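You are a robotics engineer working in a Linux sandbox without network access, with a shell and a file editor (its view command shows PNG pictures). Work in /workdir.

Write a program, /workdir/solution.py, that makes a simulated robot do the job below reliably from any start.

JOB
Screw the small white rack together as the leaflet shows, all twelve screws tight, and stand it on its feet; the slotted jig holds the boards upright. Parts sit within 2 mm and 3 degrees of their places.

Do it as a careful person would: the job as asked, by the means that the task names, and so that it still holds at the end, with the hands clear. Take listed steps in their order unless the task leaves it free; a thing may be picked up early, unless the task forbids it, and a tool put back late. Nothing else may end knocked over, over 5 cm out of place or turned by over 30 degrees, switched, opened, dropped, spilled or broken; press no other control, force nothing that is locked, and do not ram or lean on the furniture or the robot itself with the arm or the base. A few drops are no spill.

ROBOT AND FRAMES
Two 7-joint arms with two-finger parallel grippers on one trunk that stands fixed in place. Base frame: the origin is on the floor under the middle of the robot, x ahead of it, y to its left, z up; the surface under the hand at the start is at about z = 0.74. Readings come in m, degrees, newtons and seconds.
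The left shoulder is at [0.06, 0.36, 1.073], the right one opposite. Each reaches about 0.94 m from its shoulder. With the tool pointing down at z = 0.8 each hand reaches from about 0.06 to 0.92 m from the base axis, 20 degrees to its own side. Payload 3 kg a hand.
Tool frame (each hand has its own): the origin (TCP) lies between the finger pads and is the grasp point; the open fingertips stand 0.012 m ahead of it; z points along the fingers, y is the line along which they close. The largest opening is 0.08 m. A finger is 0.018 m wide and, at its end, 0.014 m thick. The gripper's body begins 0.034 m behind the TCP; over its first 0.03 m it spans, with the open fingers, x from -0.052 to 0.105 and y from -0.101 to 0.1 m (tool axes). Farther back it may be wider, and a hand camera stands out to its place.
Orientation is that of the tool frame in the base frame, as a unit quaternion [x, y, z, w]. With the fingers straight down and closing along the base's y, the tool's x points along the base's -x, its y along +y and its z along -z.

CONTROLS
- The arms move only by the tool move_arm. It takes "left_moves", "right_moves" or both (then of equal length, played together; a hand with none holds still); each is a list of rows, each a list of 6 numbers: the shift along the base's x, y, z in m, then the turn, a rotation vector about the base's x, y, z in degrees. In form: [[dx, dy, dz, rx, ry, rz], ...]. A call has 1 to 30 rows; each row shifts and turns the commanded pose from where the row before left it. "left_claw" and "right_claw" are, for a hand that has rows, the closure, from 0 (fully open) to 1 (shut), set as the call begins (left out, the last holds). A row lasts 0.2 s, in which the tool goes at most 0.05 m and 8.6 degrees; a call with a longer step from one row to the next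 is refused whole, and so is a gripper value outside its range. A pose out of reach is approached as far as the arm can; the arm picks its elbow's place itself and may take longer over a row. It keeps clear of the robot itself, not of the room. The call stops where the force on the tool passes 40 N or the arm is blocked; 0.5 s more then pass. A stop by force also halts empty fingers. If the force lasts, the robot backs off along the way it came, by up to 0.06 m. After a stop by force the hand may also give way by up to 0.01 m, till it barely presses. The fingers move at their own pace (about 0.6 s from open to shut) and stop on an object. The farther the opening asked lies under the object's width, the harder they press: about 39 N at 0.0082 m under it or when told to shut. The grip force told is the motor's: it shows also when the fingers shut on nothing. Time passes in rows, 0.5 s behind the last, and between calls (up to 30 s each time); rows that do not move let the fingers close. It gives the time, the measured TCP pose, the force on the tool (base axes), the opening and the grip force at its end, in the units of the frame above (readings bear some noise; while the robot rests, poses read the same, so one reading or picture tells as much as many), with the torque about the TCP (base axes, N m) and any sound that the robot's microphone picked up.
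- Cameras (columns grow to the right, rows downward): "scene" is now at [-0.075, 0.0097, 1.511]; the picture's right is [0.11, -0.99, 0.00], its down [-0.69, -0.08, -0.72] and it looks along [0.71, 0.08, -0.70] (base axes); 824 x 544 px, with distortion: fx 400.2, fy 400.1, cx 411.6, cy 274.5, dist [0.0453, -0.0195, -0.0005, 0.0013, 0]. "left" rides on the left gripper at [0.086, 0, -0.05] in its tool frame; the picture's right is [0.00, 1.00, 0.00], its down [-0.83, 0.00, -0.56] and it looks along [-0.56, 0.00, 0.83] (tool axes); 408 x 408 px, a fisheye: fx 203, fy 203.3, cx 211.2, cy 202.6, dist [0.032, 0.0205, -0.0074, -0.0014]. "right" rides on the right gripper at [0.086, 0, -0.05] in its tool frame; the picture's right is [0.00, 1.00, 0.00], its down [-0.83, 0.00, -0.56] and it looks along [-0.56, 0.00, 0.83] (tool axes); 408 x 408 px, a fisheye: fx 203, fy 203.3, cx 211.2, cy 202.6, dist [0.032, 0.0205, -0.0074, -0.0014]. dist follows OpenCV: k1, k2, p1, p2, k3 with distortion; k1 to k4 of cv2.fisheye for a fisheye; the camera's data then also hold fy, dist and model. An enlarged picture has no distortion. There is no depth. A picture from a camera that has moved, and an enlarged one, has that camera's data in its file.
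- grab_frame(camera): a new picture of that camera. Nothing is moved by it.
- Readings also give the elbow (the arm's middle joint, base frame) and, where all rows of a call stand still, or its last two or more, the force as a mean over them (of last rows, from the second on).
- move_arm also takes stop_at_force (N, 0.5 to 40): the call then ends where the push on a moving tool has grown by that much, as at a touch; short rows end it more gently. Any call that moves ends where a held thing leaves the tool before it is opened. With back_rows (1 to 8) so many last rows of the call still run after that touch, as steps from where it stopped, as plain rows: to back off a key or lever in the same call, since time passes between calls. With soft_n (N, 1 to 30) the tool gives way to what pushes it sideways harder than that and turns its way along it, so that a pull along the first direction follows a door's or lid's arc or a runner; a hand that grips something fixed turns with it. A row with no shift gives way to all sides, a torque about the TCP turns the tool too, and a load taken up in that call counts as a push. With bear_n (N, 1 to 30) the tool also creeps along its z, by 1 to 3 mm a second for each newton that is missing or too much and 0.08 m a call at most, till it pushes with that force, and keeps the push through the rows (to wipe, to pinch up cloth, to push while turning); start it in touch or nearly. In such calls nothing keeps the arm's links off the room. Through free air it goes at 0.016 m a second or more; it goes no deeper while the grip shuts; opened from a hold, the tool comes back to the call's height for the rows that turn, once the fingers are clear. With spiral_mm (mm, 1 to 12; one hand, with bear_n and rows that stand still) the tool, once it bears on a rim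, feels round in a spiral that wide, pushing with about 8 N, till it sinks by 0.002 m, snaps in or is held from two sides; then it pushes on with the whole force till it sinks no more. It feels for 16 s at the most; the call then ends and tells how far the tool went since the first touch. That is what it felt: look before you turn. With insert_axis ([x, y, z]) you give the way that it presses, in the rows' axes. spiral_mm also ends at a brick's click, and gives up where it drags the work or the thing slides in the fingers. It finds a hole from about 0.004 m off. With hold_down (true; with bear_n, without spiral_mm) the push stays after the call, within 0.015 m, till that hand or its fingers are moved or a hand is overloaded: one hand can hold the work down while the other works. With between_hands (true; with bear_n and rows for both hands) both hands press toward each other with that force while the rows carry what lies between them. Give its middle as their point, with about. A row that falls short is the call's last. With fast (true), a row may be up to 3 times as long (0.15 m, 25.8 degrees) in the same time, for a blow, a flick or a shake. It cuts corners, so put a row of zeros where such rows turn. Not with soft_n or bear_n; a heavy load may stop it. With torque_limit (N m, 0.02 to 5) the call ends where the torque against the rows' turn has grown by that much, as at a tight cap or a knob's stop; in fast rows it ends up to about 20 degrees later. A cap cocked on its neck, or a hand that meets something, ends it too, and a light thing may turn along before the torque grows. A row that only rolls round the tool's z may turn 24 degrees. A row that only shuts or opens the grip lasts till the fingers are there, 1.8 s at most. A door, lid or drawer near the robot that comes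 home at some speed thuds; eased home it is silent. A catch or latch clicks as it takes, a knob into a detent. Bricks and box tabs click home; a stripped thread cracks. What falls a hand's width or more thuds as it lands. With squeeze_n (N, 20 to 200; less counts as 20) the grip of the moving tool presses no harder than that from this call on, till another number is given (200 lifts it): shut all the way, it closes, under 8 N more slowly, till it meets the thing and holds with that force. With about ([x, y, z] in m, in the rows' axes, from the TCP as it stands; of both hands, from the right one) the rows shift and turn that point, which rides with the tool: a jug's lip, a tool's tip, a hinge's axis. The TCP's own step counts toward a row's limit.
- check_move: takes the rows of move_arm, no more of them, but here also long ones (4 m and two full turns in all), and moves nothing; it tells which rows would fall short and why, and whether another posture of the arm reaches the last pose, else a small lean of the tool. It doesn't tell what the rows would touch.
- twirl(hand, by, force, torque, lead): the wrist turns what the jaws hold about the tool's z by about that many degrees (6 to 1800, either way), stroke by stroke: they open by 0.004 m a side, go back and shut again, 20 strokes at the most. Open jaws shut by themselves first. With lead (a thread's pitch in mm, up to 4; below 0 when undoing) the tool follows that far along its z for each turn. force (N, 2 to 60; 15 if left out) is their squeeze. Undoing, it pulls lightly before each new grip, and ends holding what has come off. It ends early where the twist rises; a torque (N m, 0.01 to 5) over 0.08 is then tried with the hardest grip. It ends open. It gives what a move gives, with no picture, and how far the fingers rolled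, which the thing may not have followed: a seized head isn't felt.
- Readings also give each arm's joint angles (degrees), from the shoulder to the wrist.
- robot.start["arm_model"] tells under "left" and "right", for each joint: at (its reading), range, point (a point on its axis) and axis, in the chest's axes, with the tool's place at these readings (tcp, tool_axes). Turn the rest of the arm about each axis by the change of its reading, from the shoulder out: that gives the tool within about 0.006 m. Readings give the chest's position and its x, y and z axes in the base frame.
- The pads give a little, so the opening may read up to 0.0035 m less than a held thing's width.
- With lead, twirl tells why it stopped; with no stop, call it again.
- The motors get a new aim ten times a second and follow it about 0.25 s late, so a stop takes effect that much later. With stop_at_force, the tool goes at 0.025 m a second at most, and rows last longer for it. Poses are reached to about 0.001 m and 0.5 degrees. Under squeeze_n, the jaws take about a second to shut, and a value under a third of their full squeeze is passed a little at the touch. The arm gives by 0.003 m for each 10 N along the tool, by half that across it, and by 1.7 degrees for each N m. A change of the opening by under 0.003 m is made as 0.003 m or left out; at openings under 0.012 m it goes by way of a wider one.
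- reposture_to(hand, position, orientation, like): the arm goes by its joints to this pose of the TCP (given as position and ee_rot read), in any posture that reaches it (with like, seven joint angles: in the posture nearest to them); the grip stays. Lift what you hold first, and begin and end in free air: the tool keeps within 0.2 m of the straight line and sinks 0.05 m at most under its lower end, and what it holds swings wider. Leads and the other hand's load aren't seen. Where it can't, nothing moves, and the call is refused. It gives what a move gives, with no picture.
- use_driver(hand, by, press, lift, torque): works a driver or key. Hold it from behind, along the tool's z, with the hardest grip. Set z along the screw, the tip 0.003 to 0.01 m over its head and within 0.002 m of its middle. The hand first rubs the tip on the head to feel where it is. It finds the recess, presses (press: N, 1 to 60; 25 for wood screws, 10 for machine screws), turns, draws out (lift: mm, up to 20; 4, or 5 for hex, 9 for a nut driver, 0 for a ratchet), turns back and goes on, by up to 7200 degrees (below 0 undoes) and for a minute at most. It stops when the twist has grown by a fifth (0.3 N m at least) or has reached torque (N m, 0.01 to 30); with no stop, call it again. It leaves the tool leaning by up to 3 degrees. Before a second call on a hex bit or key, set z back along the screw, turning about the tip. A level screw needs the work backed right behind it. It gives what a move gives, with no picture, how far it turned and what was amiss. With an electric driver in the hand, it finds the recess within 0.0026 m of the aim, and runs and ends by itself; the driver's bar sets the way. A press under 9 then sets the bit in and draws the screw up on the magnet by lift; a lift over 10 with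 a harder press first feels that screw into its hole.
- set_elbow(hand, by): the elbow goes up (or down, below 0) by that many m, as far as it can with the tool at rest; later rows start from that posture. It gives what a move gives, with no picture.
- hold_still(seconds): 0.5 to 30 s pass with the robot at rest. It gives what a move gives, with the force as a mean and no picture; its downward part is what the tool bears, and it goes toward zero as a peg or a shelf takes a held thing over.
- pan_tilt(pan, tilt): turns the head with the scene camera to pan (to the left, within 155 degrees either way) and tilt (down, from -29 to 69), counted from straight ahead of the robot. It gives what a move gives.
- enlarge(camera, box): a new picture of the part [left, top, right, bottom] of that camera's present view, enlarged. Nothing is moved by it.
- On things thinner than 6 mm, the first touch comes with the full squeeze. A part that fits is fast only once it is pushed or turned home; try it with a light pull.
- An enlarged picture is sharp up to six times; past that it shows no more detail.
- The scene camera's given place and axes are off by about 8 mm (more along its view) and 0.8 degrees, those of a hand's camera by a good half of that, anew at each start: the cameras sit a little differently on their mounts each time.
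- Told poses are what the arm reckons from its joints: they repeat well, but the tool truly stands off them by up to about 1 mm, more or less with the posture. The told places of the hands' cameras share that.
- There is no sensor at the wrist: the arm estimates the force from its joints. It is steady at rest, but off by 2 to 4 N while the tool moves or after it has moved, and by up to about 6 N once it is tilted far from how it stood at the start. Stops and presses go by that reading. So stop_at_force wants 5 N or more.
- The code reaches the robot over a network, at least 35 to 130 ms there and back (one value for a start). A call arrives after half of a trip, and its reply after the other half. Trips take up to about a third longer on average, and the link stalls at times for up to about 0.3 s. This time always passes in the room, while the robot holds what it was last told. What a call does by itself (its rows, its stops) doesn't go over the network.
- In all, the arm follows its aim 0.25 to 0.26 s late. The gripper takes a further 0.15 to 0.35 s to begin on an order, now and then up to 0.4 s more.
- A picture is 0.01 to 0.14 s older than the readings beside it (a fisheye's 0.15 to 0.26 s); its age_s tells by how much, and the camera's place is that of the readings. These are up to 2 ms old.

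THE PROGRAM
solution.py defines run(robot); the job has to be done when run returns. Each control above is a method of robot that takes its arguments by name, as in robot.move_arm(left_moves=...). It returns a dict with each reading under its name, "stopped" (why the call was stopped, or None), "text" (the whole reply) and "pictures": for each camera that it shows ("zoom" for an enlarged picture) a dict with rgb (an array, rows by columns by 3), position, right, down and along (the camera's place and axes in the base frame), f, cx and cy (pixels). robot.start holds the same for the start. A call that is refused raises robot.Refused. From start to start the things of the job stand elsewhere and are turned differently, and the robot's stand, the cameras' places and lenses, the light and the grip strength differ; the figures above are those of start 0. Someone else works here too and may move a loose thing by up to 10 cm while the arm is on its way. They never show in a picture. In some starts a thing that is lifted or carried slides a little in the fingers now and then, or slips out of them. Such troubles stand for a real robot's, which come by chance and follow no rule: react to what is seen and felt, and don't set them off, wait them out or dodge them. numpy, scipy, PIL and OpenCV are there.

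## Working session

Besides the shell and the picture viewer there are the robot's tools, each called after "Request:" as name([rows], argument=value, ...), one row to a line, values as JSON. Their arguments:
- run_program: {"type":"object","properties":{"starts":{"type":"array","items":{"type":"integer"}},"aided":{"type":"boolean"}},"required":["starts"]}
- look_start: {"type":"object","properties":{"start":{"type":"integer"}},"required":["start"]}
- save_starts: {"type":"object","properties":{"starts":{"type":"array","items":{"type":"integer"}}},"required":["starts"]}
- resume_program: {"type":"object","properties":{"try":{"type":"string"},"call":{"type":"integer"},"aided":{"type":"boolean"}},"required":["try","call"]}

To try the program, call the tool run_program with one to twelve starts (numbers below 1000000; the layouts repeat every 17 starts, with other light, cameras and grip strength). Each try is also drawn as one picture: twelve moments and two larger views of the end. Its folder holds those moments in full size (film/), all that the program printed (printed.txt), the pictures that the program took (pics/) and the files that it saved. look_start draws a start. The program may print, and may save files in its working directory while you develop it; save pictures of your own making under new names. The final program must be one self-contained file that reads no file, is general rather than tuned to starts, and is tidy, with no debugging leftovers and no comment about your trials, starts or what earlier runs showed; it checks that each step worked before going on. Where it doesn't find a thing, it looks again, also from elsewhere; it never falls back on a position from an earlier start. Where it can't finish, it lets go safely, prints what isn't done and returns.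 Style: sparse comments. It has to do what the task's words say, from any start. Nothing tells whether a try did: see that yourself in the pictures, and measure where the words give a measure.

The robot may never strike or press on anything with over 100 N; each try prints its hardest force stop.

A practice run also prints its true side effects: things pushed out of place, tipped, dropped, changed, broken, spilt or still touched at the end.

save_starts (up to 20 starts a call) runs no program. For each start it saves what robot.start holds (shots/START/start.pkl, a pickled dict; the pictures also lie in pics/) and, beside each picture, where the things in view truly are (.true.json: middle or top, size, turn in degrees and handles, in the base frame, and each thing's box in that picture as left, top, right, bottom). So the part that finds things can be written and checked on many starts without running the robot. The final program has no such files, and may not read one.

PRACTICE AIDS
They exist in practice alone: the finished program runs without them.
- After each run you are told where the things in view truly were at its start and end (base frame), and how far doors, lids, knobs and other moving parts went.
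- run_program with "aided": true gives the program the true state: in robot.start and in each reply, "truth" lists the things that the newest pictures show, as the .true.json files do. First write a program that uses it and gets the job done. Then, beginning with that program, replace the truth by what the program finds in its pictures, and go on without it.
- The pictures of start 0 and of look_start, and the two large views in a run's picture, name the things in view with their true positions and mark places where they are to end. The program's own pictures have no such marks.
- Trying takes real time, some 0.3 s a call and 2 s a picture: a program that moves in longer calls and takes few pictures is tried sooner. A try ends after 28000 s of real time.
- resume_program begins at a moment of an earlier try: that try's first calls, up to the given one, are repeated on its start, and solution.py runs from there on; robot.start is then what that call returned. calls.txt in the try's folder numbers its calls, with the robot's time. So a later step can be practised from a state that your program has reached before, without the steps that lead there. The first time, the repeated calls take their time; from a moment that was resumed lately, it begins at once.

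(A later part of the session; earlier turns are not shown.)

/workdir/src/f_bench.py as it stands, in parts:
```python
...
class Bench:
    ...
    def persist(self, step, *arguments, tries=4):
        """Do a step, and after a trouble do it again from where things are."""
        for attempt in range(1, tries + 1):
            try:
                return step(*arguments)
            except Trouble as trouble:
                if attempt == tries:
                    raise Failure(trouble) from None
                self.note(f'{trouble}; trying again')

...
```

Request:
run_program(starts=[51,52,53,55,57,58,59,60,63,64,65,66], aided=true)

```text
start 51: the program ran to its end; ended at 2146 s after 1509 calls; force stops 0; side effects: none; picture: runs/050_start51/film.png
truly, at the start (base frame, m): small ladder frame middle [0.645, 0.1, 0.747], turned -90.0 degrees; small shelf board middle [0.732, 0.559, 0.795], turned 3.0 degrees; small shelf board middle [0.735, 0.509, 0.795], turned 3.0 degrees; small shelf board middle [0.738, 0.459, 0.795], turned 3.0 degrees; small ladder frame middle [0.725, 0.346, 0.765], turned 174.0 degrees; electric cross screwdriver middle [0.822, -0.156, 0.901], turned -90.0 degrees; cross screwdriver middle [0.824, -0.245, 0.843], turned -90.0 degrees; way bar (green end pushed in: it drives in; red: o middle [0.817, -0.156, 0.85], slid to 0.005 (shut -0.005, open 0.005); screw holder middle [0.73, -0.2, 0.775], turned -90.0 degrees; slotted jig middle [0.81, 0.103, 0.76], turned -85.0 degrees
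truly, at the end (base frame, m): small ladder frame middle [0.608, 0.09, 0.747], turned -93.0 degrees; small shelf board middle [0.604, 0.011, 0.839], turned 85.0 degrees; small shelf board middle [0.609, 0.11, 0.839], turned 88.0 degrees; small shelf board middle [0.613, 0.21, 0.839], turned 86.0 degrees; small ladder frame middle [0.606, 0.091, 0.931], turned -91.0 degrees; black screw middle [0.669, -0.185, 0.77], turned -92.0 degrees; black screw middle [0.738, -0.223, 0.751], turned 43.0 degrees; black screw middle [0.775, -0.238, 0.751], turned -128.0 degrees; black screw middle [0.743, -0.273, 0.75], turned 4.0 degrees; screw holder middle [0.73, -0.196, 0.775], turned -90.0 degrees; way bar (green end pushed in: it drives in; red: o middle [0.821, -0.154, 0.851], slid to 0.005 (shut -0.005, open 0.005); cross screwdriver middle [0.823, -0.24, 0.843], turned -90.0 degrees; electric cross screwdriver middle [0.824, -0.149, 0.901], turned -35.0 degrees; slotted jig middle [0.803, 0.103, 0.76], turned -86.0 degrees; shelf board insert middle [0.74, 0.434, 0.755], turned -87.0 degrees; rack leaflet middle [1.017, 0.028, 0.873], turned -85.0 degrees
truly, parts that move: way bar (green end pushed in: it drives in; red: o slides from -5 (shut) to 5 (open) mm: 5 at the start, 5 to 5 on the way, 5 at the end; desk fan speed dial turns from 0 (shut) to 120 (open) degrees: 0 at the start, 0 to 0 on the way, 0 at the end; electric cross screwdriver shaft turns from 0 (shut) to 360 (open) degrees: -0.1 at the start, -16488.1 to -0.1 on the way, -16488.1 at the end
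Traceback (most recent call last):
  File "solution.py", line 2526, in go
    j.persist(step,tries=tries)
    ~~~~~~~~~^^^^^^^^^^^^^^^^^^
  File "solution.py", line 1159, in persist
    return step(*arguments)
  File "solution.py", line 2298, in screw_frame
    self.persist(self.set_screw, index, tries=8)
    ~~~~~~~~~~~~^^^^^^^^^^^^^^^^^^^^^^^^^^^^^^^^
  File "solution.py", line 1162, in persist
    raise Failure(trouble) from None
<run_path>.Failure: no screw is within reach

start 52: the program ran to its end; ended at 2252 s after 1601 calls; force stops 0; side effects: none; picture: runs/050_start52/film.png
truly, at the start (base frame, m): small ladder frame middle [0.645, 0.0, 0.747], turned -90.0 degrees; small shelf board middle [0.75, 0.464, 0.795], turned -4.0 degrees; small shelf board middle [0.746, 0.415, 0.795], turned -4.0 degrees; small shelf board middle [0.743, 0.365, 0.795], turned -4.0 degrees; small ladder frame middle [0.735, 0.258, 0.765], turned -4.0 degrees; screw holder middle [0.73, -0.3, 0.775], turned -90.0 degrees; cross screwdriver middle [0.824, -0.345, 0.843], turned -90.0 degrees; electric cross screwdriver middle [0.822, -0.256, 0.901], turned -90.0 degrees; way bar (green end pushed in: it drives in; red: o middle [0.817, -0.256, 0.85], slid to 0.005 (shut -0.005, open 0.005); slotted jig middle [0.787, 0.015, 0.76], turned -91.0 degrees
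truly, at the end (base frame, m): 
truly, parts that move: way bar (green end pushed in: it drives in; red: o slides from -5 (shut) to 5 (open) mm: 5 at the start, 5 to 5 on the way, 5 at the end; desk fan speed dial turns from 0 (shut) to 120 (open) degrees: 0 at the start, 0 to 0 on the way, 0 at the end; electric cross screwdriver shaft turns from 0 (shut) to 360 (open) degrees: -0.1 at the start, -18472.7 to -0.1 on the way, -18472.7 at the end
Traceback (most recent call last):
  File "solution.py", line 2526, in go
    j.persist(step,tries=tries)
    ~~~~~~~~~^^^^^^^^^^^^^^^^^^
  File "solution.py", line 1159, in persist
    return step(*arguments)
  File "solution.py", line 2298, in screw_frame
    self.persist(self.set_screw, index, tries=8)
    ~~~~~~~~~~~~^^^^^^^^^^^^^^^^^^^^^^^^^^^^^^^^
  File "solution.py", line 1162, in persist
    raise Failure(trouble) from None
<run_path>.Failure: no screw is within reach

start 53: the program ran to its end; ended at 3186 s after 2022 calls; force stops 0; side effects: none; picture: runs/050_start53/film.png
truly, at the start (base frame, m): small ladder frame middle [0.695, 0.1, 0.747], turned -90.0 degrees; small shelf board middle [0.804, 0.564, 0.795], turned -6.0 degrees; small shelf board middle [0.799, 0.514, 0.795], turned -6.0 degrees; small shelf board middle [0.793, 0.464, 0.795], turned -6.0 degrees; small ladder frame middle [0.782, 0.358, 0.765], turned -6.0 degrees; electric cross screwdriver middle [0.872, -0.156, 0.901], turned -90.0 degrees; way bar (green end pushed in: it drives in; red: o middle [0.867, -0.156, 0.85], slid to 0.005 (shut -0.005, open 0.005); cross screwdriver middle [0.874, -0.245, 0.843], turned -90.0 degrees; slotted jig middle [0.851, 0.105, 0.76], turned -87.0 degrees; screw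 holder middle [0.78, -0.2, 0.775], turned -90.0 degrees; shelf board insert middle [0.79, 0.44, 0.755], turned -96.0 degrees
truly, at the end (base frame, m): small ladder frame middle [0.661, 0.094, 0.747], turned -90.0 degrees; small shelf board middle [0.662, 0.014, 0.839], turned 89.0 degrees; small shelf board middle [0.661, 0.114, 0.839], turned 89.0 degrees; small shelf board middle [0.661, 0.214, 0.839], turned 89.0 degrees; small ladder frame middle [0.661, 0.093, 0.931], turned -90.0 degrees; screw holder middle [0.782, -0.205, 0.775], turned -89.0 degrees; cross screwdriver middle [0.877, -0.25, 0.843], turned -89.0 degrees; way bar (green end pushed in: it drives in; red: o middle [0.87, -0.16, 0.851], slid to 0.005 (shut -0.005, open 0.005); electric cross screwdriver middle [0.876, -0.16, 0.901], turned -89.0 degrees; shelf board insert middle [0.79, 0.439, 0.755], turned -96.0 degrees; slotted jig middle [0.843, 0.104, 0.76], turned -87.0 degrees
truly, parts that move: way bar (green end pushed in: it drives in; red: o slides from -5 (shut) to 5 (open) mm: 5 at the start, 5 to 5 on the way, 5 at the end; desk fan speed dial turns from 0 (shut) to 120 (open) degrees: 0 at the start, 0 to 0 on the way, 0 at the end; top white chest drawer slides from 0 (shut) to 343 (open) mm: 0 at the start, 0 to 0 on the way, 0 at the end; electric cross screwdriver shaft turns from 0 (shut) to 360 (open) degrees: -0.1 at the start, -16379.1 to -0.1 on the way, -16379.1 at the end
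Traceback (most recent call last):
  File "solution.py", line 2526, in go
    j.persist(step,tries=tries)
    ~~~~~~~~~^^^^^^^^^^^^^^^^^^
  File "solution.py", line 1159, in persist
    return step(*arguments)
  File "solution.py", line 2298, in screw_frame
    self.persist(self.set_screw, index, tries=8)
    ~~~~~~~~~~~~^^^^^^^^^^^^^^^^^^^^^^^^^^^^^^^^
  File "solution.py", line 1162, in persist
    raise Failure(trouble) from None
<run_path>.Failure: the screw has rolled

start 55: the program ran to its end; ended at 2054 s after 1398 calls; force stops 0; side effects: none; picture: runs/050_start55/film.png
truly, at the start (base frame, m): small ladder frame middle [0.695, 0.0, 0.747], turned -90.0 degrees; small shelf board middle [0.802, 0.468, 0.795], turned -3.0 degrees; small shelf board middle [0.799, 0.418, 0.795], turned -3.0 degrees; small shelf board middle [0.796, 0.368, 0.795], turned -3.0 degrees; small ladder frame middle [0.79, 0.261, 0.765], turned -3.0 degrees; black screw middle [0.635, -0.403, 0.743], turned 162.0 degrees; electric cross screwdriver middle [0.872, -0.256, 0.901], turned -90.0 degrees; cross screwdriver middle [0.874, -0.345, 0.843], turned -90.0 degrees; shelf board insert middle [0.795, 0.343, 0.755], turned -93.0 degrees; way bar (green end pushed in: it drives in; red: o middle [0.867, -0.256, 0.85], slid to 0.005 (shut -0.005, open 0.005); screw holder middle [0.78, -0.3, 0.775], turned -90.0 degrees; slotted jig middle [0.843, 0.027, 0.76], turned -89.0 degrees; electric cross screwdriver shaft middle [0.873, -0.255, 0.797], turned to -0.1 degrees (shut 0.0, open 360.0)
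truly, at the end (base frame, m): 
truly, parts that move: way bar (green end pushed in: it drives in; red: o slides from -5 (shut) to 5 (open) mm: 5 at the start, 5 to 5 on the way, 5 at the end; electric cross screwdriver shaft turns from 0 (shut) to 360 (open) degrees: -0.1 at the start, -16344.1 to -0.1 on the way, -16344.1 at the end
Traceback (most recent call last):
  File "solution.py", line 2526, in go
    j.persist(step,tries=tries)
    ~~~~~~~~~^^^^^^^^^^^^^^^^^^
  File "solution.py", line 1159, in persist
    return step(*arguments)
  File "solution.py", line 2298, in screw_frame
    self.persist(self.set_screw, index, tries=8)
    ~~~~~~~~~~~~^^^^^^^^^^^^^^^^^^^^^^^^^^^^^^^^
  File "solution.py", line 1162, in persist
    raise Failure(trouble) from None
<run_path>.Failure: the screw is not where it was

start 57: the program ran to its end; ended at 1775 s after 1301 calls; force stops 0; side effects: none; picture: runs/050_start57/film.png
truly, at the start (base frame, m): small ladder frame middle [0.672, 0.048, 0.747], turned -90.0 degrees; small shelf board middle [0.767, 0.519, 0.795], turned 4.0 degrees; small shelf board middle [0.771, 0.47, 0.795], turned 4.0 degrees; small shelf board middle [0.774, 0.42, 0.795], turned 4.0 degrees; small ladder frame middle [0.781, 0.313, 0.765], turned 4.0 degrees; electric cross screwdriver middle [0.872, -0.206, 0.901], turned -90.0 degrees; cross screwdriver middle [0.874, -0.295, 0.843], turned -90.0 degrees; screw holder middle [0.78, -0.25, 0.775], turned -90.0 degrees; slotted jig middle [0.851, 0.052, 0.76], turned -86.0 degrees
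truly, at the end (base frame, m): small ladder frame middle [0.675, -0.04, 0.895], turned 89.0 degrees; small shelf board middle [0.675, 0.052, 0.975], turned 90.0 degrees; small shelf board middle [0.675, 0.052, 0.875], turned 90.0 degrees; small shelf board middle [0.675, 0.052, 0.775], turned 90.0 degrees; small ladder frame middle [0.675, 0.144, 0.895], turned 143.0 degrees; desk fan speed dial middle [0.35, -0.745, 0.997], turned to 0.0 degrees (shut 0.0, open 120.0); desk fan vanes middle [0.35, -0.773, 1.215], turned to 0.0 degrees (shut 0.0, open 180.0); desk fan middle [0.35, -0.815, 1.149], turned -180.0 degrees
truly, parts that move: desk fan speed dial turns from 0 (shut) to 120 (open) degrees: 0 at the start, 0 to 0 on the way, 0 at the end; way bar (green end pushed in: it drives in; red: o slides from -5 (shut) to 5 (open) mm: 5 at the start, 5 to 5 on the way, 5 at the end; electric cross screwdriver shaft turns from 0 (shut) to 360 (open) degrees: -0.1 at the start, -32681.2 to -0.1 on the way, -32681.2 at the end; desk fan vanes turns from 0 (shut) to 180 (open) degrees: 0 at the start, 0 to 0 on the way, 0 at the end
DONE

start 58: the program ran to its end; ended at 2261 s after 1624 calls; force stops 0; side effects: none; picture: runs/050_start58/film.png
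truly, at the start (base frame, m): small ladder frame middle [0.722, 0.014, 0.747], turned 79.0 degrees; small shelf board middle [0.842, 0.465, 0.795], turned -2.0 degrees; small shelf board middle [0.84, 0.415, 0.795], turned -2.0 degrees; small shelf board middle [0.838, 0.365, 0.795], turned -2.0 degrees; small ladder frame middle [0.876, 0.261, 0.765], turned -177.0 degrees; electric cross screwdriver middle [0.922, -0.256, 0.901], turned -90.0 degrees; screw holder middle [0.83, -0.3, 0.775], turned -90.0 degrees; cross screwdriver middle [0.924, -0.345, 0.843], turned -90.0 degrees; way bar (green end pushed in: it drives in; red: o middle [0.917, -0.256, 0.85], slid to 0.005 (shut -0.005, open 0.005)
truly, at the end (base frame, m): small ladder frame middle [0.719, -0.088, 0.895], turned 93.0 degrees; small shelf board middle [0.72, 0.004, 0.975], turned 90.0 degrees; small shelf board middle [0.72, 0.004, 0.875], turned 90.0 degrees; small shelf board middle [0.72, 0.004, 0.775], turned 90.0 degrees; small ladder frame middle [0.721, 0.096, 0.895], turned 9.0 degrees; desk fan speed dial middle [0.4, -0.795, 0.997], turned to 0.0 degrees (shut 0.0, open 120.0); desk fan middle [0.4, -0.865, 1.149], turned -180.0 degrees
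truly, parts that move: way bar (green end pushed in: it drives in; red: o slides from -5 (shut) to 5 (open) mm: 5 at the start, 5 to 5 on the way, 5 at the end; desk fan speed dial turns from 0 (shut) to 120 (open) degrees: 0 at the start, 0 to 0 on the way, 0 at the end; electric cross screwdriver shaft turns from 0 (shut) to 360 (open) degrees: -0.1 at the start, -39745.1 to -0.1 on the way, -39745.1 at the end
DONE

start 59: the program ran to its end; ended at 1320 s after 921 calls; force stops 0; side effects: dr wood6 is still touched; picture: runs/050_start59/film.png
truly, at the start (base frame, m): small ladder frame middle [0.637, -0.01, 0.747], turned 86.0 degrees; small shelf board middle [0.735, 0.438, 0.795], turned -1.0 degrees; small shelf board middle [0.734, 0.388, 0.795], turned -1.0 degrees; small shelf board middle [0.733, 0.338, 0.795], turned -1.0 degrees; small ladder frame middle [0.731, 0.231, 0.765], turned -1.0 degrees; black screw middle [0.557, -0.261, 0.743], turned 163.0 degrees; black screw middle [0.61, -0.189, 0.743], turned 159.0 degrees; black screw middle [0.586, -0.408, 0.743], turned 67.0 degrees; slotted jig middle [0.804, 0.009, 0.76], turned -86.0 degrees; shelf board insert middle [0.732, 0.313, 0.755], turned -91.0 degrees
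truly, at the end (base frame, m): small ladder frame middle [0.619, 0.011, 0.925], turned 90.0 degrees; small shelf board middle [0.618, 0.091, 0.833], turned 79.0 degrees; small shelf board middle [0.618, -0.009, 0.833], turned 110.0 degrees; small shelf board middle [0.618, -0.109, 0.833], turned -89.0 degrees; small ladder frame middle [0.731, 0.231, 0.765], turned -1.0 degrees; black screw middle [0.753, -0.359, 0.751], turned -16.0 degrees; black screw middle [0.72, -0.418, 0.743], turned -45.0 degrees; black screw middle [0.644, -0.358, 0.794], turned 19.0 degrees; black screw middle [0.634, -0.405, 0.743], turned 176.0 degrees; black screw middle [0.591, -0.109, 0.93], turned 0.0 degrees; black screw middle [0.668, -0.414, 0.743], turned -26.0 degrees; black screw middle [0.647, -0.289, 0.77], turned -81.0 degrees; screw holder middle [0.731, -0.3, 0.775], turned -90.0 degrees; cross screwdriver middle [0.825, -0.345, 0.843], turned -90.0 degrees; way bar (green end pushed in: it drives in; red: o middle [0.817, -0.256, 0.85], slid to 0.005 (shut -0.005, open 0.005); electric cross screwdriver middle [0.821, -0.257, 0.901], turned -91.0 degrees
truly, parts that move: way bar (green end pushed in: it drives in; red: o slides from -5 (shut) to 5 (open) mm: 5 at the start, 5 to 5 on the way, 5 at the end; electric cross screwdriver shaft turns from 0 (shut) to 360 (open) degrees: -0.1 at the start, -65.9 to -0.1 on the way, -65.9 at the end
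Traceback (most recent call last):
  File "solution.py", line 2526, in go
    j.persist(step,tries=tries)
    ~~~~~~~~~^^^^^^^^^^^^^^^^^^
  File "solution.py", line 1159, in persist
    return step(*arguments)
  File "solution.py", line 2298, in screw_frame
    self.persist(self.set_screw, index, tries=8)
    ~~~~~~~~~~~~^^^^^^^^^^^^^^^^^^^^^^^^^^^^^^^^
  File "solution.py", line 1162, in persist
    raise Failure(trouble) from None
<run_path>.Failure: the right arm fell short by 15 mm, 1 degrees

start 60: the program ran to its end; ended at 1834 s after 1298 calls; force stops 0; side effects: dr power is still touched; picture: runs/050_start60/film.png
truly, at the start (base frame, m): small ladder frame middle [0.664, 0.064, 0.747], turned 93.0 degrees; small shelf board middle [0.79, 0.51, 0.795], turned 0.0 degrees; small shelf board middle [0.79, 0.46, 0.795], turned 0.0 degrees; small shelf board middle [0.79, 0.41, 0.795], turned 0.0 degrees; small ladder frame middle [0.79, 0.303, 0.765], turned 0.0 degrees; black screw middle [0.742, -0.144, 0.743], turned -177.0 degrees; black screw middle [0.641, -0.356, 0.743], turned 72.0 degrees; black screw middle [0.843, -0.366, 0.743], turned -52.0 degrees; black screw middle [0.709, -0.273, 0.763], turned -92.0 degrees; black screw middle [0.82, -0.207, 0.751], turned 127.0 degrees; black screw middle [0.817, -0.258, 0.751], turned 32.0 degrees; desk fan speed dial middle [0.35, -0.745, 0.997], turned to 0.0 degrees (shut 0.0, open 120.0); desk fan vanes middle [0.35, -0.773, 1.215], turned to 0.0 degrees (shut 0.0, open 180.0); desk fan middle [0.35, -0.815, 1.149], turned -180.0 degrees; slotted jig middle [0.858, 0.061, 0.76], turned -95.0 degrees; top white chest drawer middle [0.15, -0.745, 0.81], slid to 0.0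 (shut 0.0, open 0.343)
truly, at the end (base frame, m): small ladder frame middle [0.665, 0.051, 0.747], turned -90.0 degrees; small shelf board middle [0.665, -0.029, 0.839], turned 88.0 degrees; small shelf board middle [0.665, 0.071, 0.839], turned 88.0 degrees; small shelf board middle [0.665, 0.171, 0.839], turned 91.0 degrees; small ladder frame middle [0.663, 0.043, 0.931], turned -86.0 degrees; black screw middle [0.637, 0.071, 0.755], turned 102.0 degrees; black screw middle [0.688, 0.064, 0.939], turned -6.0 degrees; black screw middle [0.697, -0.036, 0.939], turned -2.0 degrees; black screw middle [0.637, 0.17, 0.755], turned -116.0 degrees; black screw middle [0.693, 0.071, 0.755], turned -125.0 degrees; black screw middle [0.693, 0.171, 0.755], turned 129.0 degrees; electric cross screwdriver middle [0.873, -0.205, 0.976], turned -90.0 degrees; way bar (green end pushed in: it drives in; red: o middle [0.871, -0.206, 0.925], slid to 0.005 (shut -0.005, open 0.005); electric cross screwdriver shaft middle [0.879, -0.206, 0.872], turned to -30392.1 degrees (shut 0.0, open 360.0); cross screwdriver middle [0.876, -0.295, 0.843], turned -90.0 degrees; screw holder middle [0.782, -0.25, 0.775], turned -90.0 degrees
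truly, parts that move: desk fan speed dial turns from 0 (shut) to 120 (open) degrees: 0 at the start, 0 to 0 on the way, 0 at the end; desk fan vanes turns from 0 (shut) to 180 (open) degrees: 0 at the start, 0 to 0 on the way, 0 at the end; top white chest drawer slides from 0 (shut) to 343 (open) mm: 0 at the start, 0 to 0 on the way, 0 at the end; way bar (green end pushed in: it drives in; red: o slides from -5 (shut) to 5 (open) mm: 5 at the start, 5 to 5 on the way, 5 at the end; electric cross screwdriver shaft turns from 0 (shut) to 360 (open) degrees: -0.1 at the start, -30392.1 to -0.1 on the way, -30392.1 at the end
Traceback (most recent call last):
  File "solution.py", line 2526, in go
    j.persist(step,tries=tries)
    ~~~~~~~~~^^^^^^^^^^^^^^^^^^
  File "solution.py", line 1159, in persist
    return step(*arguments)
  File "solution.py", line 2304, in screw_frame
    self.persist(self.return_driver)
    ~~~~~~~~~~~~^^^^^^^^^^^^^^^^^^^^
  File "solution.py", line 1162, in persist
    raise Failure(trouble) from None
<run_path>.Failure: the driver does not go into its stand

start 63: the program ran to its end; ended at 634 s after 481 calls; force stops 0; side effects: dr shelf2 is still touched; dr shelf2 does not stay where it was left; picture: runs/050_start63/film.png
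truly, at the start (base frame, m): small ladder frame middle [0.645, 0.0, 0.747], turned -90.0 degrees; small shelf board middle [0.734, 0.46, 0.795], turned -5.0 degrees; small shelf board middle [0.73, 0.41, 0.795], turned -5.0 degrees; small shelf board middle [0.726, 0.36, 0.795], turned -5.0 degrees; small ladder frame middle [0.756, 0.26, 0.765], turned 173.0 degrees; black screw middle [0.641, -0.189, 0.743], turned -16.0 degrees; electric cross screwdriver middle [0.822, -0.256, 0.901], turned -90.0 degrees; cross screwdriver middle [0.824, -0.345, 0.843], turned -90.0 degrees; screw holder middle [0.73, -0.3, 0.775], turned -90.0 degrees; way bar (green end pushed in: it drives in; red: o middle [0.817, -0.256, 0.85], slid to 0.005 (shut -0.005, open 0.005); slotted jig middle [0.795, -0.003, 0.76], turned -93.0 degrees; shelf board insert middle [0.723, 0.335, 0.755], turned -95.0 degrees
truly, at the end (base frame, m): small ladder frame middle [0.759, 0.258, 0.779], turned -7.0 degrees; small shelf board middle [0.734, 0.46, 0.795], turned -5.0 degrees; small shelf board middle [0.616, -0.006, 0.868], turned 4.0 degrees; small shelf board middle [0.628, -0.107, 0.833], turned 5.0 degrees; small ladder frame middle [0.756, 0.26, 0.765], turned 173.0 degrees; black screw middle [0.628, -0.286, 0.77], turned -71.0 degrees; slotted jig middle [0.62, -0.007, 0.76], turned -86.0 degrees; way bar (green end pushed in: it drives in; red: o middle [0.817, -0.254, 0.85], slid to 0.005 (shut -0.005, open 0.005); electric cross screwdriver middle [0.822, -0.254, 0.901], turned -90.0 degrees; screw holder middle [0.73, -0.3, 0.775], turned -90.0 degrees; shelf board insert middle [0.723, 0.335, 0.755], turned -95.0 degrees; cross screwdriver middle [0.824, -0.345, 0.843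], turned -90.0 degrees; desk fan middle [0.3, -0.865, 1.149], turned -180.0 degrees
truly, parts that move: way bar (green end pushed in: it drives in; red: o slides from -5 (shut) to 5 (open) mm: 5 at the start, 5 to 5 on the way, 5 at the end; electric cross screwdriver shaft turns from 0 (shut) to 360 (open) degrees: -0.1 at the start, -0.1 to -0.1 on the way, -0.1 at the end
Traceback (most recent call last):
  File "solution.py", line 2526, in go
    j.persist(step,tries=tries)
    ~~~~~~~~~^^^^^^^^^^^^^^^^^^
  File "solution.py", line 1159, in persist
    return step(*arguments)
  File "solution.py", line 1507, in stand_boards
    self.persist(self.insert_board, board, slot)
    ~~~~~~~~~~~~^^^^^^^^^^^^^^^^^^^^^^^^^^^^^^^^
  File "solution.py", line 1162, in persist
    raise Failure(trouble) from None
<run_path>.Failure: the left arm fell short by 12 mm, 1 degrees

start 64: the program ran to its end; ended at 601 s after 469 calls; force stops 0; side effects: none; picture: runs/050_start64/film.png
truly, at the start (base frame, m): small ladder frame middle [0.695, 0.0, 0.747], turned -90.0 degrees; small shelf board middle [0.793, 0.463, 0.795], turned -1.0 degrees; small shelf board middle [0.792, 0.413, 0.795], turned -1.0 degrees; small shelf board middle [0.79, 0.363, 0.795], turned -1.0 degrees; small ladder frame middle [0.788, 0.256, 0.765], turned -1.0 degrees; electric cross screwdriver middle [0.872, -0.256, 0.901], turned -90.0 degrees; cross screwdriver middle [0.874, -0.345, 0.843], turned -90.0 degrees; screw holder middle [0.78, -0.3, 0.775], turned -90.0 degrees
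truly, at the end (base frame, m): small ladder frame middle [0.788, 0.253, 0.779], turned 0.0 degrees; small shelf board middle [0.684, 0.007, 0.833], turned 93.0 degrees; small shelf board middle [0.687, 0.358, 0.781], turned -39.0 degrees; small shelf board middle [0.684, -0.093, 0.833], turned 93.0 degrees; small ladder frame middle [0.788, 0.256, 0.765], turned -1.0 degrees; shelf board insert middle [0.79, 0.338, 0.755], turned -91.0 degrees; desk fan speed dial middle [0.35, -0.795, 0.997], turned to 0.0 degrees (shut 0.0, open 120.0); desk fan middle [0.35, -0.865, 1.149], turned -180.0 degrees
truly, parts that move: desk fan speed dial turns from 0 (shut) to 120 (open) degrees: 0 at the start, 0 to 0 on the way, 0 at the end; way bar (green end pushed in: it drives in; red: o slides from -5 (shut) to 5 (open) mm: 5 at the start, 5 to 5 on the way, 5 at the end; electric cross screwdriver shaft turns from 0 (shut) to 360 (open) degrees: -0.1 at the start, -0.1 to -0.1 on the way, -0.1 at the end
Traceback (most recent call last):
  File "solution.py", line 2526, in go
    j.persist(step,tries=tries)
    ~~~~~~~~~^^^^^^^^^^^^^^^^^^
  File "solution.py", line 1159, in persist
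    return step(*arguments)
  File "solution.py", line 1507, in stand_boards
    self.persist(self.insert_board, board, slot)
    ~~~~~~~~~~~~^^^^^^^^^^^^^^^^^^^^^^^^^^^^^^^^
  File "solution.py", line 1162, in persist
    raise Failure(trouble) from None
<run_path>.Failure: the board is not where it was

start 65: the program ran to its end; ended at 1820 s after 1307 calls; force stops 2, the hardest at 40 N; side effects: none; picture: runs/050_start65/film.png
truly, at the start (base frame, m): small ladder frame middle [0.645, 0.05, 0.747], turned -90.0 degrees; small shelf board middle [0.758, 0.499, 0.795], turned 1.0 degrees; small shelf board middle [0.759, 0.449, 0.795], turned 1.0 degrees; small shelf board middle [0.759, 0.399, 0.795], turned 1.0 degrees; small ladder frame middle [0.726, 0.299, 0.765], turned 177.0 degrees; black screw middle [0.602, -0.369, 0.743], turned 172.0 degrees; electric cross screwdriver middle [0.822, -0.206, 0.901], turned -90.0 degrees; cross screwdriver middle [0.824, -0.295, 0.843], turned -90.0 degrees; way bar (green end pushed in: it drives in; red: o middle [0.817, -0.206, 0.85], slid to 0.005 (shut -0.005, open 0.005); screw holder middle [0.73, -0.25, 0.775], turned -90.0 degrees; slotted jig middle [0.789, 0.045, 0.76], turned -88.0 degrees; shelf board insert middle [0.76, 0.374, 0.755], turned -89.0 degrees
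truly, at the end (base frame, m): small ladder frame middle [0.621, -0.046, 0.895], turned 91.0 degrees; small shelf board middle [0.621, 0.046, 0.975], turned 90.0 degrees; small shelf board middle [0.621, 0.045, 0.875], turned 90.0 degrees; small shelf board middle [0.621, 0.045, 0.775], turned 90.0 degrees; small ladder frame middle [0.621, 0.137, 0.895], turned 42.0 degrees; desk fan middle [0.3, -0.815, 1.149], turned -180.0 degrees
truly, parts that move: way bar (green end pushed in: it drives in; red: o slides from -5 (shut) to 5 (open) mm: 5 at the start, 5 to 5 on the way, 5 at the end; electric cross screwdriver shaft turns from 0 (shut) to 360 (open) degrees: -0.1 at the start, -32784.9 to -0.1 on the way, -32784.9 at the end
DONE

start 66: the program ran to its end; ended at 219 s after 177 calls; force stops 0; side effects: none; picture: runs/050_start66/film.png
truly, at the start (base frame, m): small ladder frame middle [0.645, 0.0, 0.747], turned -90.0 degrees; small shelf board middle [0.718, 0.454, 0.795], turned 2.0 degrees; small shelf board middle [0.72, 0.404, 0.795], turned 2.0 degrees; small shelf board middle [0.722, 0.354, 0.795], turned 2.0 degrees; small ladder frame middle [0.727, 0.247, 0.765], turned 2.0 degrees; electric cross screwdriver middle [0.822, -0.256, 0.901], turned -90.0 degrees; way bar (green end pushed in: it drives in; red: o middle [0.817, -0.256, 0.85], slid to 0.005 (shut -0.005, open 0.005); screw holder middle [0.73, -0.3, 0.775], turned -90.0 degrees; cross screwdriver middle [0.824, -0.345, 0.843], turned -90.0 degrees; shelf board insert middle [0.723, 0.329, 0.755], turned -88.0 degrees; slotted jig middle [0.8, -0.028, 0.76], turned -88.0 degrees
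truly, at the end (base frame, m): small ladder frame middle [0.645, 0.0, 0.747], turned -90.0 degrees; small shelf board middle [0.718, 0.454, 0.795], turned 2.0 degrees; small shelf board middle [0.72, 0.404, 0.795], turned 2.0 degrees; small shelf board middle [0.722, 0.354, 0.795], turned 2.0 degrees; small ladder frame middle [0.727, 0.247, 0.765], turned 2.0 degrees; black screw middle [0.75, -0.347, 0.751], turned 108.0 degrees; black screw middle [0.754, -0.275, 0.751], turned 144.0 degrees; black screw middle [0.586, -0.185, 0.743], turned 117.0 degrees; black screw middle [0.625, -0.179, 0.743], turned -170.0 degrees; black screw middle [0.651, -0.195, 0.743], turned 175.0 degrees; black screw middle [0.792, -0.2, 0.743], turned 44.0 degrees; black screw middle [0.68, -0.19, 0.743], turned 115.0 degrees; black screw middle [0.742, -0.204, 0.746], turned 79.0 degrees; slotted jig middle [0.8, -0.028, 0.76], turned -88.0 degrees; electric cross screwdriver middle [0.822, -0.256, 0.901], turned -90.0 degrees; way bar (green end pushed in: it drives in; red: o middle [0.817, -0.256, 0.85], slid to 0.005 (shut -0.005, open 0.005)
truly, parts that move: way bar (green end pushed in: it drives in; red: o slides from -5 (shut) to 5 (open) mm: 5 at the start, 5 to 5 on the way, 5 at the end; electric cross screwdriver shaft turns from 0 (shut) to 360 (open) degrees: -0.1 at the start, -0.1 to -0.1 on the way, -0.1 at the end
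Traceback (most recent call last):
  File "solution.py", line 2526, in go
    j.persist(step,tries=tries)
    ~~~~~~~~~^^^^^^^^^^^^^^^^^^
  File "solution.py", line 1159, in persist
    return step(*arguments)
  File "solution.py", line 1233, in calibrate_cameras
    poses = [self.persist(self.calibrate_arm, arm, tries=6) for arm in (self.left, self.right)]
             ~~~~~~~~~~~~^^^^^^^^^^^^^^^^^^^^^^^^^^^^^^^^^^
  File "solution.py", line 1162, in persist
    raise Failure(trouble) from None
<run_path>.Failure: the views of the frame disagree
```

```bash
cd /workdir; cat > /tmp/n.sh <<'EOF'
#!/bin/bash
# n.sh RUN from-call to-call [width]
awk -v a=$2 -v b=$3 '{n=substr($2,2)+0; if(n>=a&&n<=b)print}' /workdir/runs/$1/notes.txt | grep -v " elbow " | sed 's/np.float64//g; s/stopped in row \([0-9]*\).*as was asked[^[]*/STOP\1 /' | cut -c1-${4:-170}
EOF
chmod +x /tmp/n.sh; for r in runs/050*; do echo "== $r"; grep "trying again" $r/notes.txt | sed 's/; trying again//' | cut -c1-90 | awk '{k=$0; sub(/^ *[0-9.]+ #[0-9]+ /,"",k); if(k==p){c++}else{if(p!="")print "   "f" x"c; p=k;f=$0;c=1}} END{print "   "f" x"c}'; done
```

```text
== runs/050_start51
    190.6 #150 the screw has rolled x2
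    448.4 #345 the board does not go into its slot x1
    599.9 #465 the first frame slipped from the left hand x1
    659.4 #508 the screw has rolled x1
   1209.1 #927 the screw clings to a finger x1
   1274.1 #987 the screw does not go into its hole x1
   1381.5 #1046 the screw clings to a finger x1
   1488.8 #1112 the screw is not in the fingers x3
   1926.7 #1376 no screw is within reach x1
== runs/050_start52
    265.1 #189 the screw slipped from the right hand x1
   1239.8 #865 stopped in row 3 (left hand): the arm was blocked (forearm on something outsid x1
   1446.0 #1032 the screw clings to a finger x1
   1564.6 #1113 the right arm fell short by 13 mm, 1 degrees x2
   1644.2 #1179 the screw does not go into its hole x2
   1795.1 #1294 the screw is not in the fingers x1
   2065.1 #1469 no screw is within reach x1
== runs/050_start53
    213.9 #153 the screw has rolled x2
    300.5 #200 the fingers missed the screw x1
    569.9 #343 the screw slipped from the right hand x1
    643.2 #384 the fingers missed the screw x1
    878.2 #558 the screw is not where it was x4
   3014.4 #1921 the fingers missed the screw x1
   3045.3 #1954 no screw is within reach x3
== runs/050_start55
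    294.7 #209 the right arm fell short by 15 mm, 1 degrees x1
    390.2 #266 the screw is not where it was x1
    755.4 #550 the screw clings to a finger x1
   1318.8 #954 the screw has rolled x1
   1571.1 #1124 the fingers missed the screw x1
   1608.5 #1144 the screw is not where it was x1
   1771.8 #1246 no screw is within reach x2
   1895.9 #1300 the screw is not where it was x1
   1934.3 #1341 no screw is within reach x2
== runs/050_start57
    146.8 #128 there is no room for the screw on the holder x1
== runs/050_start58
    899.9 #665 the screw does not go home x1
   1333.5 #1010 the fingers missed the screw x1
   1416.9 #1070 the screw slipped from the right hand x1
   1515.9 #1134 the fingers missed the screw x1
   1580.1 #1169 the screw has rolled x2
   1676.4 #1220 the fingers missed the screw x2
   1787.7 #1282 the screw has rolled x2
== runs/050_start59
    417.5 #281 the fingers missed the screw x1
    973.5 #683 the screw has rolled x1
   1006.5 #710 the screw clings to a finger x1
   1069.2 #758 the right arm fell short by 13 mm, 1 degrees x1
   1074.8 #761 the right arm fell short by 14 mm, 1 degrees x1
   1181.0 #825 the screw is not in the fingers x1
   1250.2 #872 the right arm fell short by 12 mm, 1 degrees x1
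   1314.3 #918 the right arm fell short by 14 mm, 1 degrees x1
== runs/050_start60
   1088.6 #787 the bit does not find the recess x1
   1391.7 #1006 the screw is not where it was x1
   1657.1 #1195 the hole is not where it was x1
   1708.1 #1239 the bit does not find the recess x1
   1712.5 #1244 the frame is not felt under the bit x1
   1755.1 #1268 the driver does not go into its stand x3
== runs/050_start63
    265.9 #190 the screw has rolled x1
    530.7 #372 the board does not go into its slot x1
    572.7 #419 the left arm fell short by 13 mm, 2 degrees x1
    573.7 #420 the left arm fell short by 12 mm, 1 degrees x1
== runs/050_start64
    216.3 #170 the fingers missed the screw x1
    437.9 #325 the board does not go into its slot x1
    494.0 #371 the board slipped from the left hand x1
    556.2 #427 cannot find the board again x1
    565.6 #436 the board is not where it was x1
    592.1 #461 cannot find the board again x1
== runs/050_start65
    445.8 #326 the board does not go into its slot x1
    787.8 #590 the screw has rolled x1
   1258.2 #920 the screw is not where it was x1
== runs/050_start66
     71.5 #59 the views of the frame disagree x5
```

```bash
cd /workdir && /tmp/n.sh 050_start59 690 761; echo; grep -n "" runs/050_start59/calls.txt | sed -n 704,714p | cut -c1-220
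```

```text
 980.1 #690 down [ 0.243  -0.709   1.2714]
 982.4 #692 width 0.0064
 993.3 #698 pivoted [ 15.4  23.4  -5.3 144.5  11.4 -12.5  -0.6]
 998.5 #702 shifts [ 1.4871 -2.0441  0.9613  0.5883  0.0263  0.0789]
 998.5 #702 in hand 0.71 [ 0.6464  0.3844 -0.2018] [ 1.2059 -1.4445 -0.0219]
1002.8 #707 in 13.439222338729518 0.013
1006.5 #710 the screw clings to a finger; trying again
1026.1 #736 edges holder 526 0.71 [ 0.7311 -0.299   0.7385] [0. 0. 0.]
1026.1 #736 holes holder 12 1.0 [ 0.731  -0.2991  0.7388] [0.   0.   0.06]
1026.1 #736 screws 8 [((-0.16), (-0.111), (0.006), 8), ((-0.075), (-0.107), (0.006), -27), ((-0.17), (0.024), (0.006), 103), ((0.012), (-0.069), (0.012), 43), ((0.006), (
1026.1 #736 cost True 1.2 [-0.16  -0.111  0.006]
1026.1 #736 pinch [[1.0, -0.0, 6.0], [-29.0, 0.0, 8.0]] 8
1044.5 #739 spot 1.0 [0.2444 0.418  0.    ] 0
1048.9 #743 down [-0.5149  0.1848  1.9769]
1051.4 #745 width 0.0067
1061.1 #750 pivoted [ 17.1  23.8  -7.8 144.5   7.2 -12.7   3. ]
1066.4 #754 shifts [ 1.31   -1.9784  0.6929  0.0796 -0.0697  0.2113]
1066.4 #754 in hand 0.64 [ 1.4251  0.4983 -1.7506] [-0.0772  1.4406 -0.0129]
1069.2 #758 the right arm fell short by 13 mm, 1 degrees; trying again
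1074.8 #761 the right arm fell short by 14 mm, 1 degrees; trying again

704:704 999.9 s move_arm
705:705 999.9 s enlarge
706:706 1001.1 s move_arm
707:707 1002.8 s move_arm
708:708 1004.0 s move_arm
709:709 1005.2 s move_arm
710:710 1006.5 s move_arm
711:711 1007.3 s move_arm
712:712 1008.1 s set_elbow
713:713 1011.3 s move_arm
714:714 1012.4 s move_arm
```

```bash
cd /workdir && for s in 51 63 64 65 52; do echo "== $s"; grep "slot\|short\|turned (\|STEP [67]" runs/050_start$s/notes.txt | sed 's/np.float64//g' | cut -c1-150 | head -32; done
```

```text
== 51
 387.6 #281 STEP 6 stand the boards in the jig cpu 61 wall 02:50:10
 411.2 #301 slot 0.0 -0.039988654635126644
 417.2 #308 short 32.339397073321564 [(0.006, 0.007, 8)] [-0.3  0.3  0.6] [0.09, 0.28, -0.16]
 423.4 #315 slot 0.0 -0.04241009359475264
 427.0 #319 short 31.91623738868177 [(0.006, 0.007, 8)] [-1.5  1.   3.3] [-0.05, 0.35, -0.22]
 432.3 #326 slot 0.0 -0.04273883325214552
 438.4 #333 short 31.962764866493963 [(0.006, 0.007, 8)] [-1.7  1.6  1.7] [0.06, 0.3, -0.3]
 443.6 #340 slot 0.0 -0.04192912204318826
 447.2 #344 short 31.763509408125557 [(0.006, 0.007, 8)] [-1.3  0.8  2.2] [0.07, 0.38, -0.16]
 448.4 #345 the board does not go into its slot; trying again
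 473.4 #363 slot -1.0 -0.04330669431074459
 485.4 #372 short -0.798292295601466 [(-0.001, 0.015, 0), (0, 0.038, 0)] [-0.9  1.9  0.8] [-0.04, 0.25, -0.17]
 485.4 #374 turned ((0.00022552466297552748), (0.11321219453728025))
 514.3 #396 slot 0.1 -0.04184972783436395
 525.0 #404 short -0.4621217260937227 [(-0.001, 0.015, 0), (0, 0.038, 0)] [0.1 0.2 2.6] [0.01, 0.39, -0.07]
 525.0 #406 turned ((0.00028551222608221103), (0.3335406471787585))
 556.1 #429 slot -0.2 -0.04091142494972428
 568.1 #438 short -0.8459693700134663 [(-0.001, 0.015, 0), (0, 0.038, 0)] [-1.6  2.4  0.8] [0.11, 0.13, -0.08]
 568.1 #440 turned ((0.00027227853727548814), (0.20239350397000558))
 571.0 #442 STEP 7 lay the first frame on them cpu 67 wall 02:54:43
== 63
 432.6 #276 STEP 6 stand the boards in the jig cpu 72 wall 02:48:54
 454.4 #294 slot 0.6000000000000001 -0.040975964026648694
 464.2 #300 short -2.1307195308768456 [(-0.001, 0.015, 0), (0, 0.038, 0)] [ 0.5 -0.7 -0.1] [0.5, -0.2, -0.07]
 464.2 #302 turned ((0.0006232347315861622), (0.16382712317930453))
 491.7 #324 slot 0.4 -0.04084020537979375
 496.5 #330 short 35.7514715570304 [(0.006, 0.007, 8)] [ 2.7 -2.7 -0.8] [0.18, -0.22, 0.01]
 502.0 #337 slot -0.2 -0.04297123934943659
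 506.6 #343 short 35.685806135420385 [(0.006, 0.007, 8)] [ 1.8 -1.1 -0.7] [0.49, -0.34, -0.1]
 511.9 #350 slot 0.1 -0.03899337021528187
 518.5 #357 short 30.79299988828854 [(0.006, 0.007, 8)] [ 0.5  0.  -1.6] [0.48, -0.47, 0.12]
 523.9 #364 slot -1.3000000000000003 -0.04467040256666497
 529.5 #371 short 40.04059164398554 [(0.006, 0.007, 8)] [ 2.3 -3.4 -2.5] [0.0, -0.49, -0.13]
 530.7 #372 the board does not go into its slot; trying again
 546.9 #386 slot 0.30000000000000004 -0.03394302316100177
 552.5 #393 short 38.01441041490228 [(0.006, 0.007, 8)] [-0.3  0.8 -0.7] [0.46, -0.29, 0.04]
 558.3 #400 slot -4.0 -0.048367447208237574
 563.1 #406 short 33.015461506175846 [(0.006, 0.007, 8)] [ 1.  -2.2 -1.5] [0.19, -0.56, -0.08]
 568.5 #413 slot 1.7000000000000002 -0.03983619287889433
 572.7 #419 the left arm fell short by 13 mm, 2 degrees; trying again
 573.7 #420 the left arm fell short by 12 mm, 1 degrees; trying again
 596.5 #436 slot 0.6000000000000001 -0.04310812710932217
 600.5 #440 short 30.414186752482642 [(0.006, 0.007, 8)] [ 0.9 -1.   0.9] [0.2, -0.45, -0.18]
 605.9 #447 slot 0.0 -0.042051444896506154
 612.3 #454 short 31.494736883152406 [(0.006, 0.007, 8)] [ 0.1 -1.1  0.2] [0.13, -0.6, -0.24]
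 618.0 #461 slot -0.30000000000000004 -0.04181806886869054
 624.5 #468 short 31.449653242645702 [(0.006, 0.007, 8)] [-1.1 -0.7 -2.7] [0.4, -0.59, 0.05]
 629.9 #475 slot -1.7000000000000002 -0.04172055014081824
== 64
 380.7 #262 STEP 6 stand the boards in the jig cpu 90 wall 02:48:03
 403.3 #281 slot 0.0 -0.04284170872601688
 408.1 #287 short 32.07705500890901 [(0.006, 0.007, 8)] [ 2.2  1.7 -5.3] [-0.09, -0.23, 0.13]
 413.3 #294 slot 0.0 -0.042710370530945715
 416.9 #298 short 32.29759462981052 [(0.006, 0.007, 8)] [ 1.7  0.3 -5.9] [0.03, -0.42, 0.18]
 422.2 #305 slot 0.0 -0.04189321624073896
 426.9 #311 short 32.35004203262149 [(0.006, 0.007, 8)] [ 2.7  3.7 -3.4] [0.0, -0.21, -0.12]
 432.0 #318 slot 0.0 -0.04255918683272371
 436.8 #324 short 32.46479463252394 [(0.006, 0.007, 8)] [ 0.2  0.7 -2.9] [-0.06, -0.06, 0.22]
 437.9 #325 the board does not go into its slot; trying again
 460.2 #342 slot -2.0 -0.04234674658491213
 472.3 #351 short -1.4023035862974487 [(-0.001, 0.015, 0), (0, 0.038, 0)] [ 0.6  1.  -4.1] [-0.17, -0.32, 0.1]
 472.3 #353 turned ((0.005134324177008724), (0.3096864609885036))
 519.2 #394 slot -0.1 -0.041572242171655234
 528.7 #400 short -0.06601905775815986 [(-0.001, 0.015, 0), (0, 0.038, 0)] [ 0.9  0.5 -4.8] [-0.15, -0.14, 0.26]
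 528.7 #402 turned ((0.0008950405325238889), (0.43221357679708505))
== 65
 385.6 #265 STEP 6 stand the boards in the jig cpu 53 wall 02:46:50
 409.0 #284 slot 0.0 -0.0422655172712834
 413.0 #288 short 30.44513462460696 [(0.006, 0.007, 8)] [0.3 0.8 2. ] [0.26, 0.38, -0.22]
 418.7 #295 slot 0.0 -0.043089247191990004
 422.6 #299 short 30.045987092512494 [(0.006, 0.007, 8)] [-1.  -0.1  2.2] [0.36, 0.26, -0.13]
 428.5 #306 slot 0.0 -0.0431670534251717
 433.8 #312 short 30.368509198617776 [(0.006, 0.007, 8)] [-0.5 -0.4  1.5] [0.38, 0.09, -0.24]
 439.3 #319 slot 0.0 -0.04266758237816465
 444.6 #325 short 29.932514842220705 [(0.006, 0.007, 8)] [-0.8 -0.8  1.8] [0.24, 0.04, -0.16]
 445.8 #326 the board does not go into its slot; trying again
 471.4 #345 slot 0.30000000000000004 -0.041621568945272316
 483.6 #354 short -0.26792733300484706 [(-0.001, 0.015, 0), (0, 0.038, 0)] [-0.3  0.   2. ] [0.18, 0.1, -0.12]
 483.6 #356 turned ((0.00017809818290468385), (0.05309419253578919))
 511.6 #378 slot -0.2 -0.04346577165669505
 522.7 #386 short -0.43032684351429484 [(-0.001, 0.015, 0), (0, 0.038, 0)] [-0.7  0.2  2. ] [0.25, 0.34, -0.31]
 522.7 #388 turned ((9.680578603217684e-05), (0.02129687964396385))
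 551.5 #410 slot -0.30000000000000004 -0.042703269624851665
 562.7 #418 short -0.4829407394484342 [(-0.001, 0.015, 0), (0, 0.038, 0)] [-0.9 -0.2  2.9] [0.17, 0.26, -0.11]
 562.7 #420 turned ((0.00014192464904418716), (0.060240620788651195))
 565.7 #422 STEP 7 lay the first frame on them cpu 59 wall 02:51:24
== 52
 583.1 #368 STEP 6 stand the boards in the jig cpu 120 wall 02:55:50
 607.3 #388 slot 0.4 -0.041151449881748646
 619.2 #397 short -0.9112316550191624 [(-0.001, 0.015, 0), (0, 0.038, 0)] [ 0.6  2.1 -1.5] [0.02, -0.11, -0.12]
 619.2 #399 turned ((0.000242488128930005), (0.10217357289763523))
 646.1 #421 slot 0.6000000000000001 -0.04032754751552648
 658.3 #430 short -1.3809911320138424 [(-0.001, 0.015, 0), (0, 0.038, 0)] [ 0.8  0.2 -0.8] [0.03, 0.07, 0.07]
 658.3 #432 turned ((0.00039563166058126007), (0.23440855557276238))
 684.9 #453 slot 0.1 -0.041504477703149315
 694.4 #459 short -1.0789933068036106 [(-0.001, 0.015, 0), (0, 0.038, 0)] [-0.3  1.1  0. ] [0.21, -0.03, 0.25]
 694.4 #461 turned ((0.00020915102693610065), (0.233407266411834))
 697.2 #463 STEP 7 lay the first frame on them cpu 124 wall 02:58:28
1564.6 #1113 the right arm fell short by 13 mm, 1 degrees; trying again
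1570.5 #1116 the right arm fell short by 13 mm, 1 degrees; trying again
```

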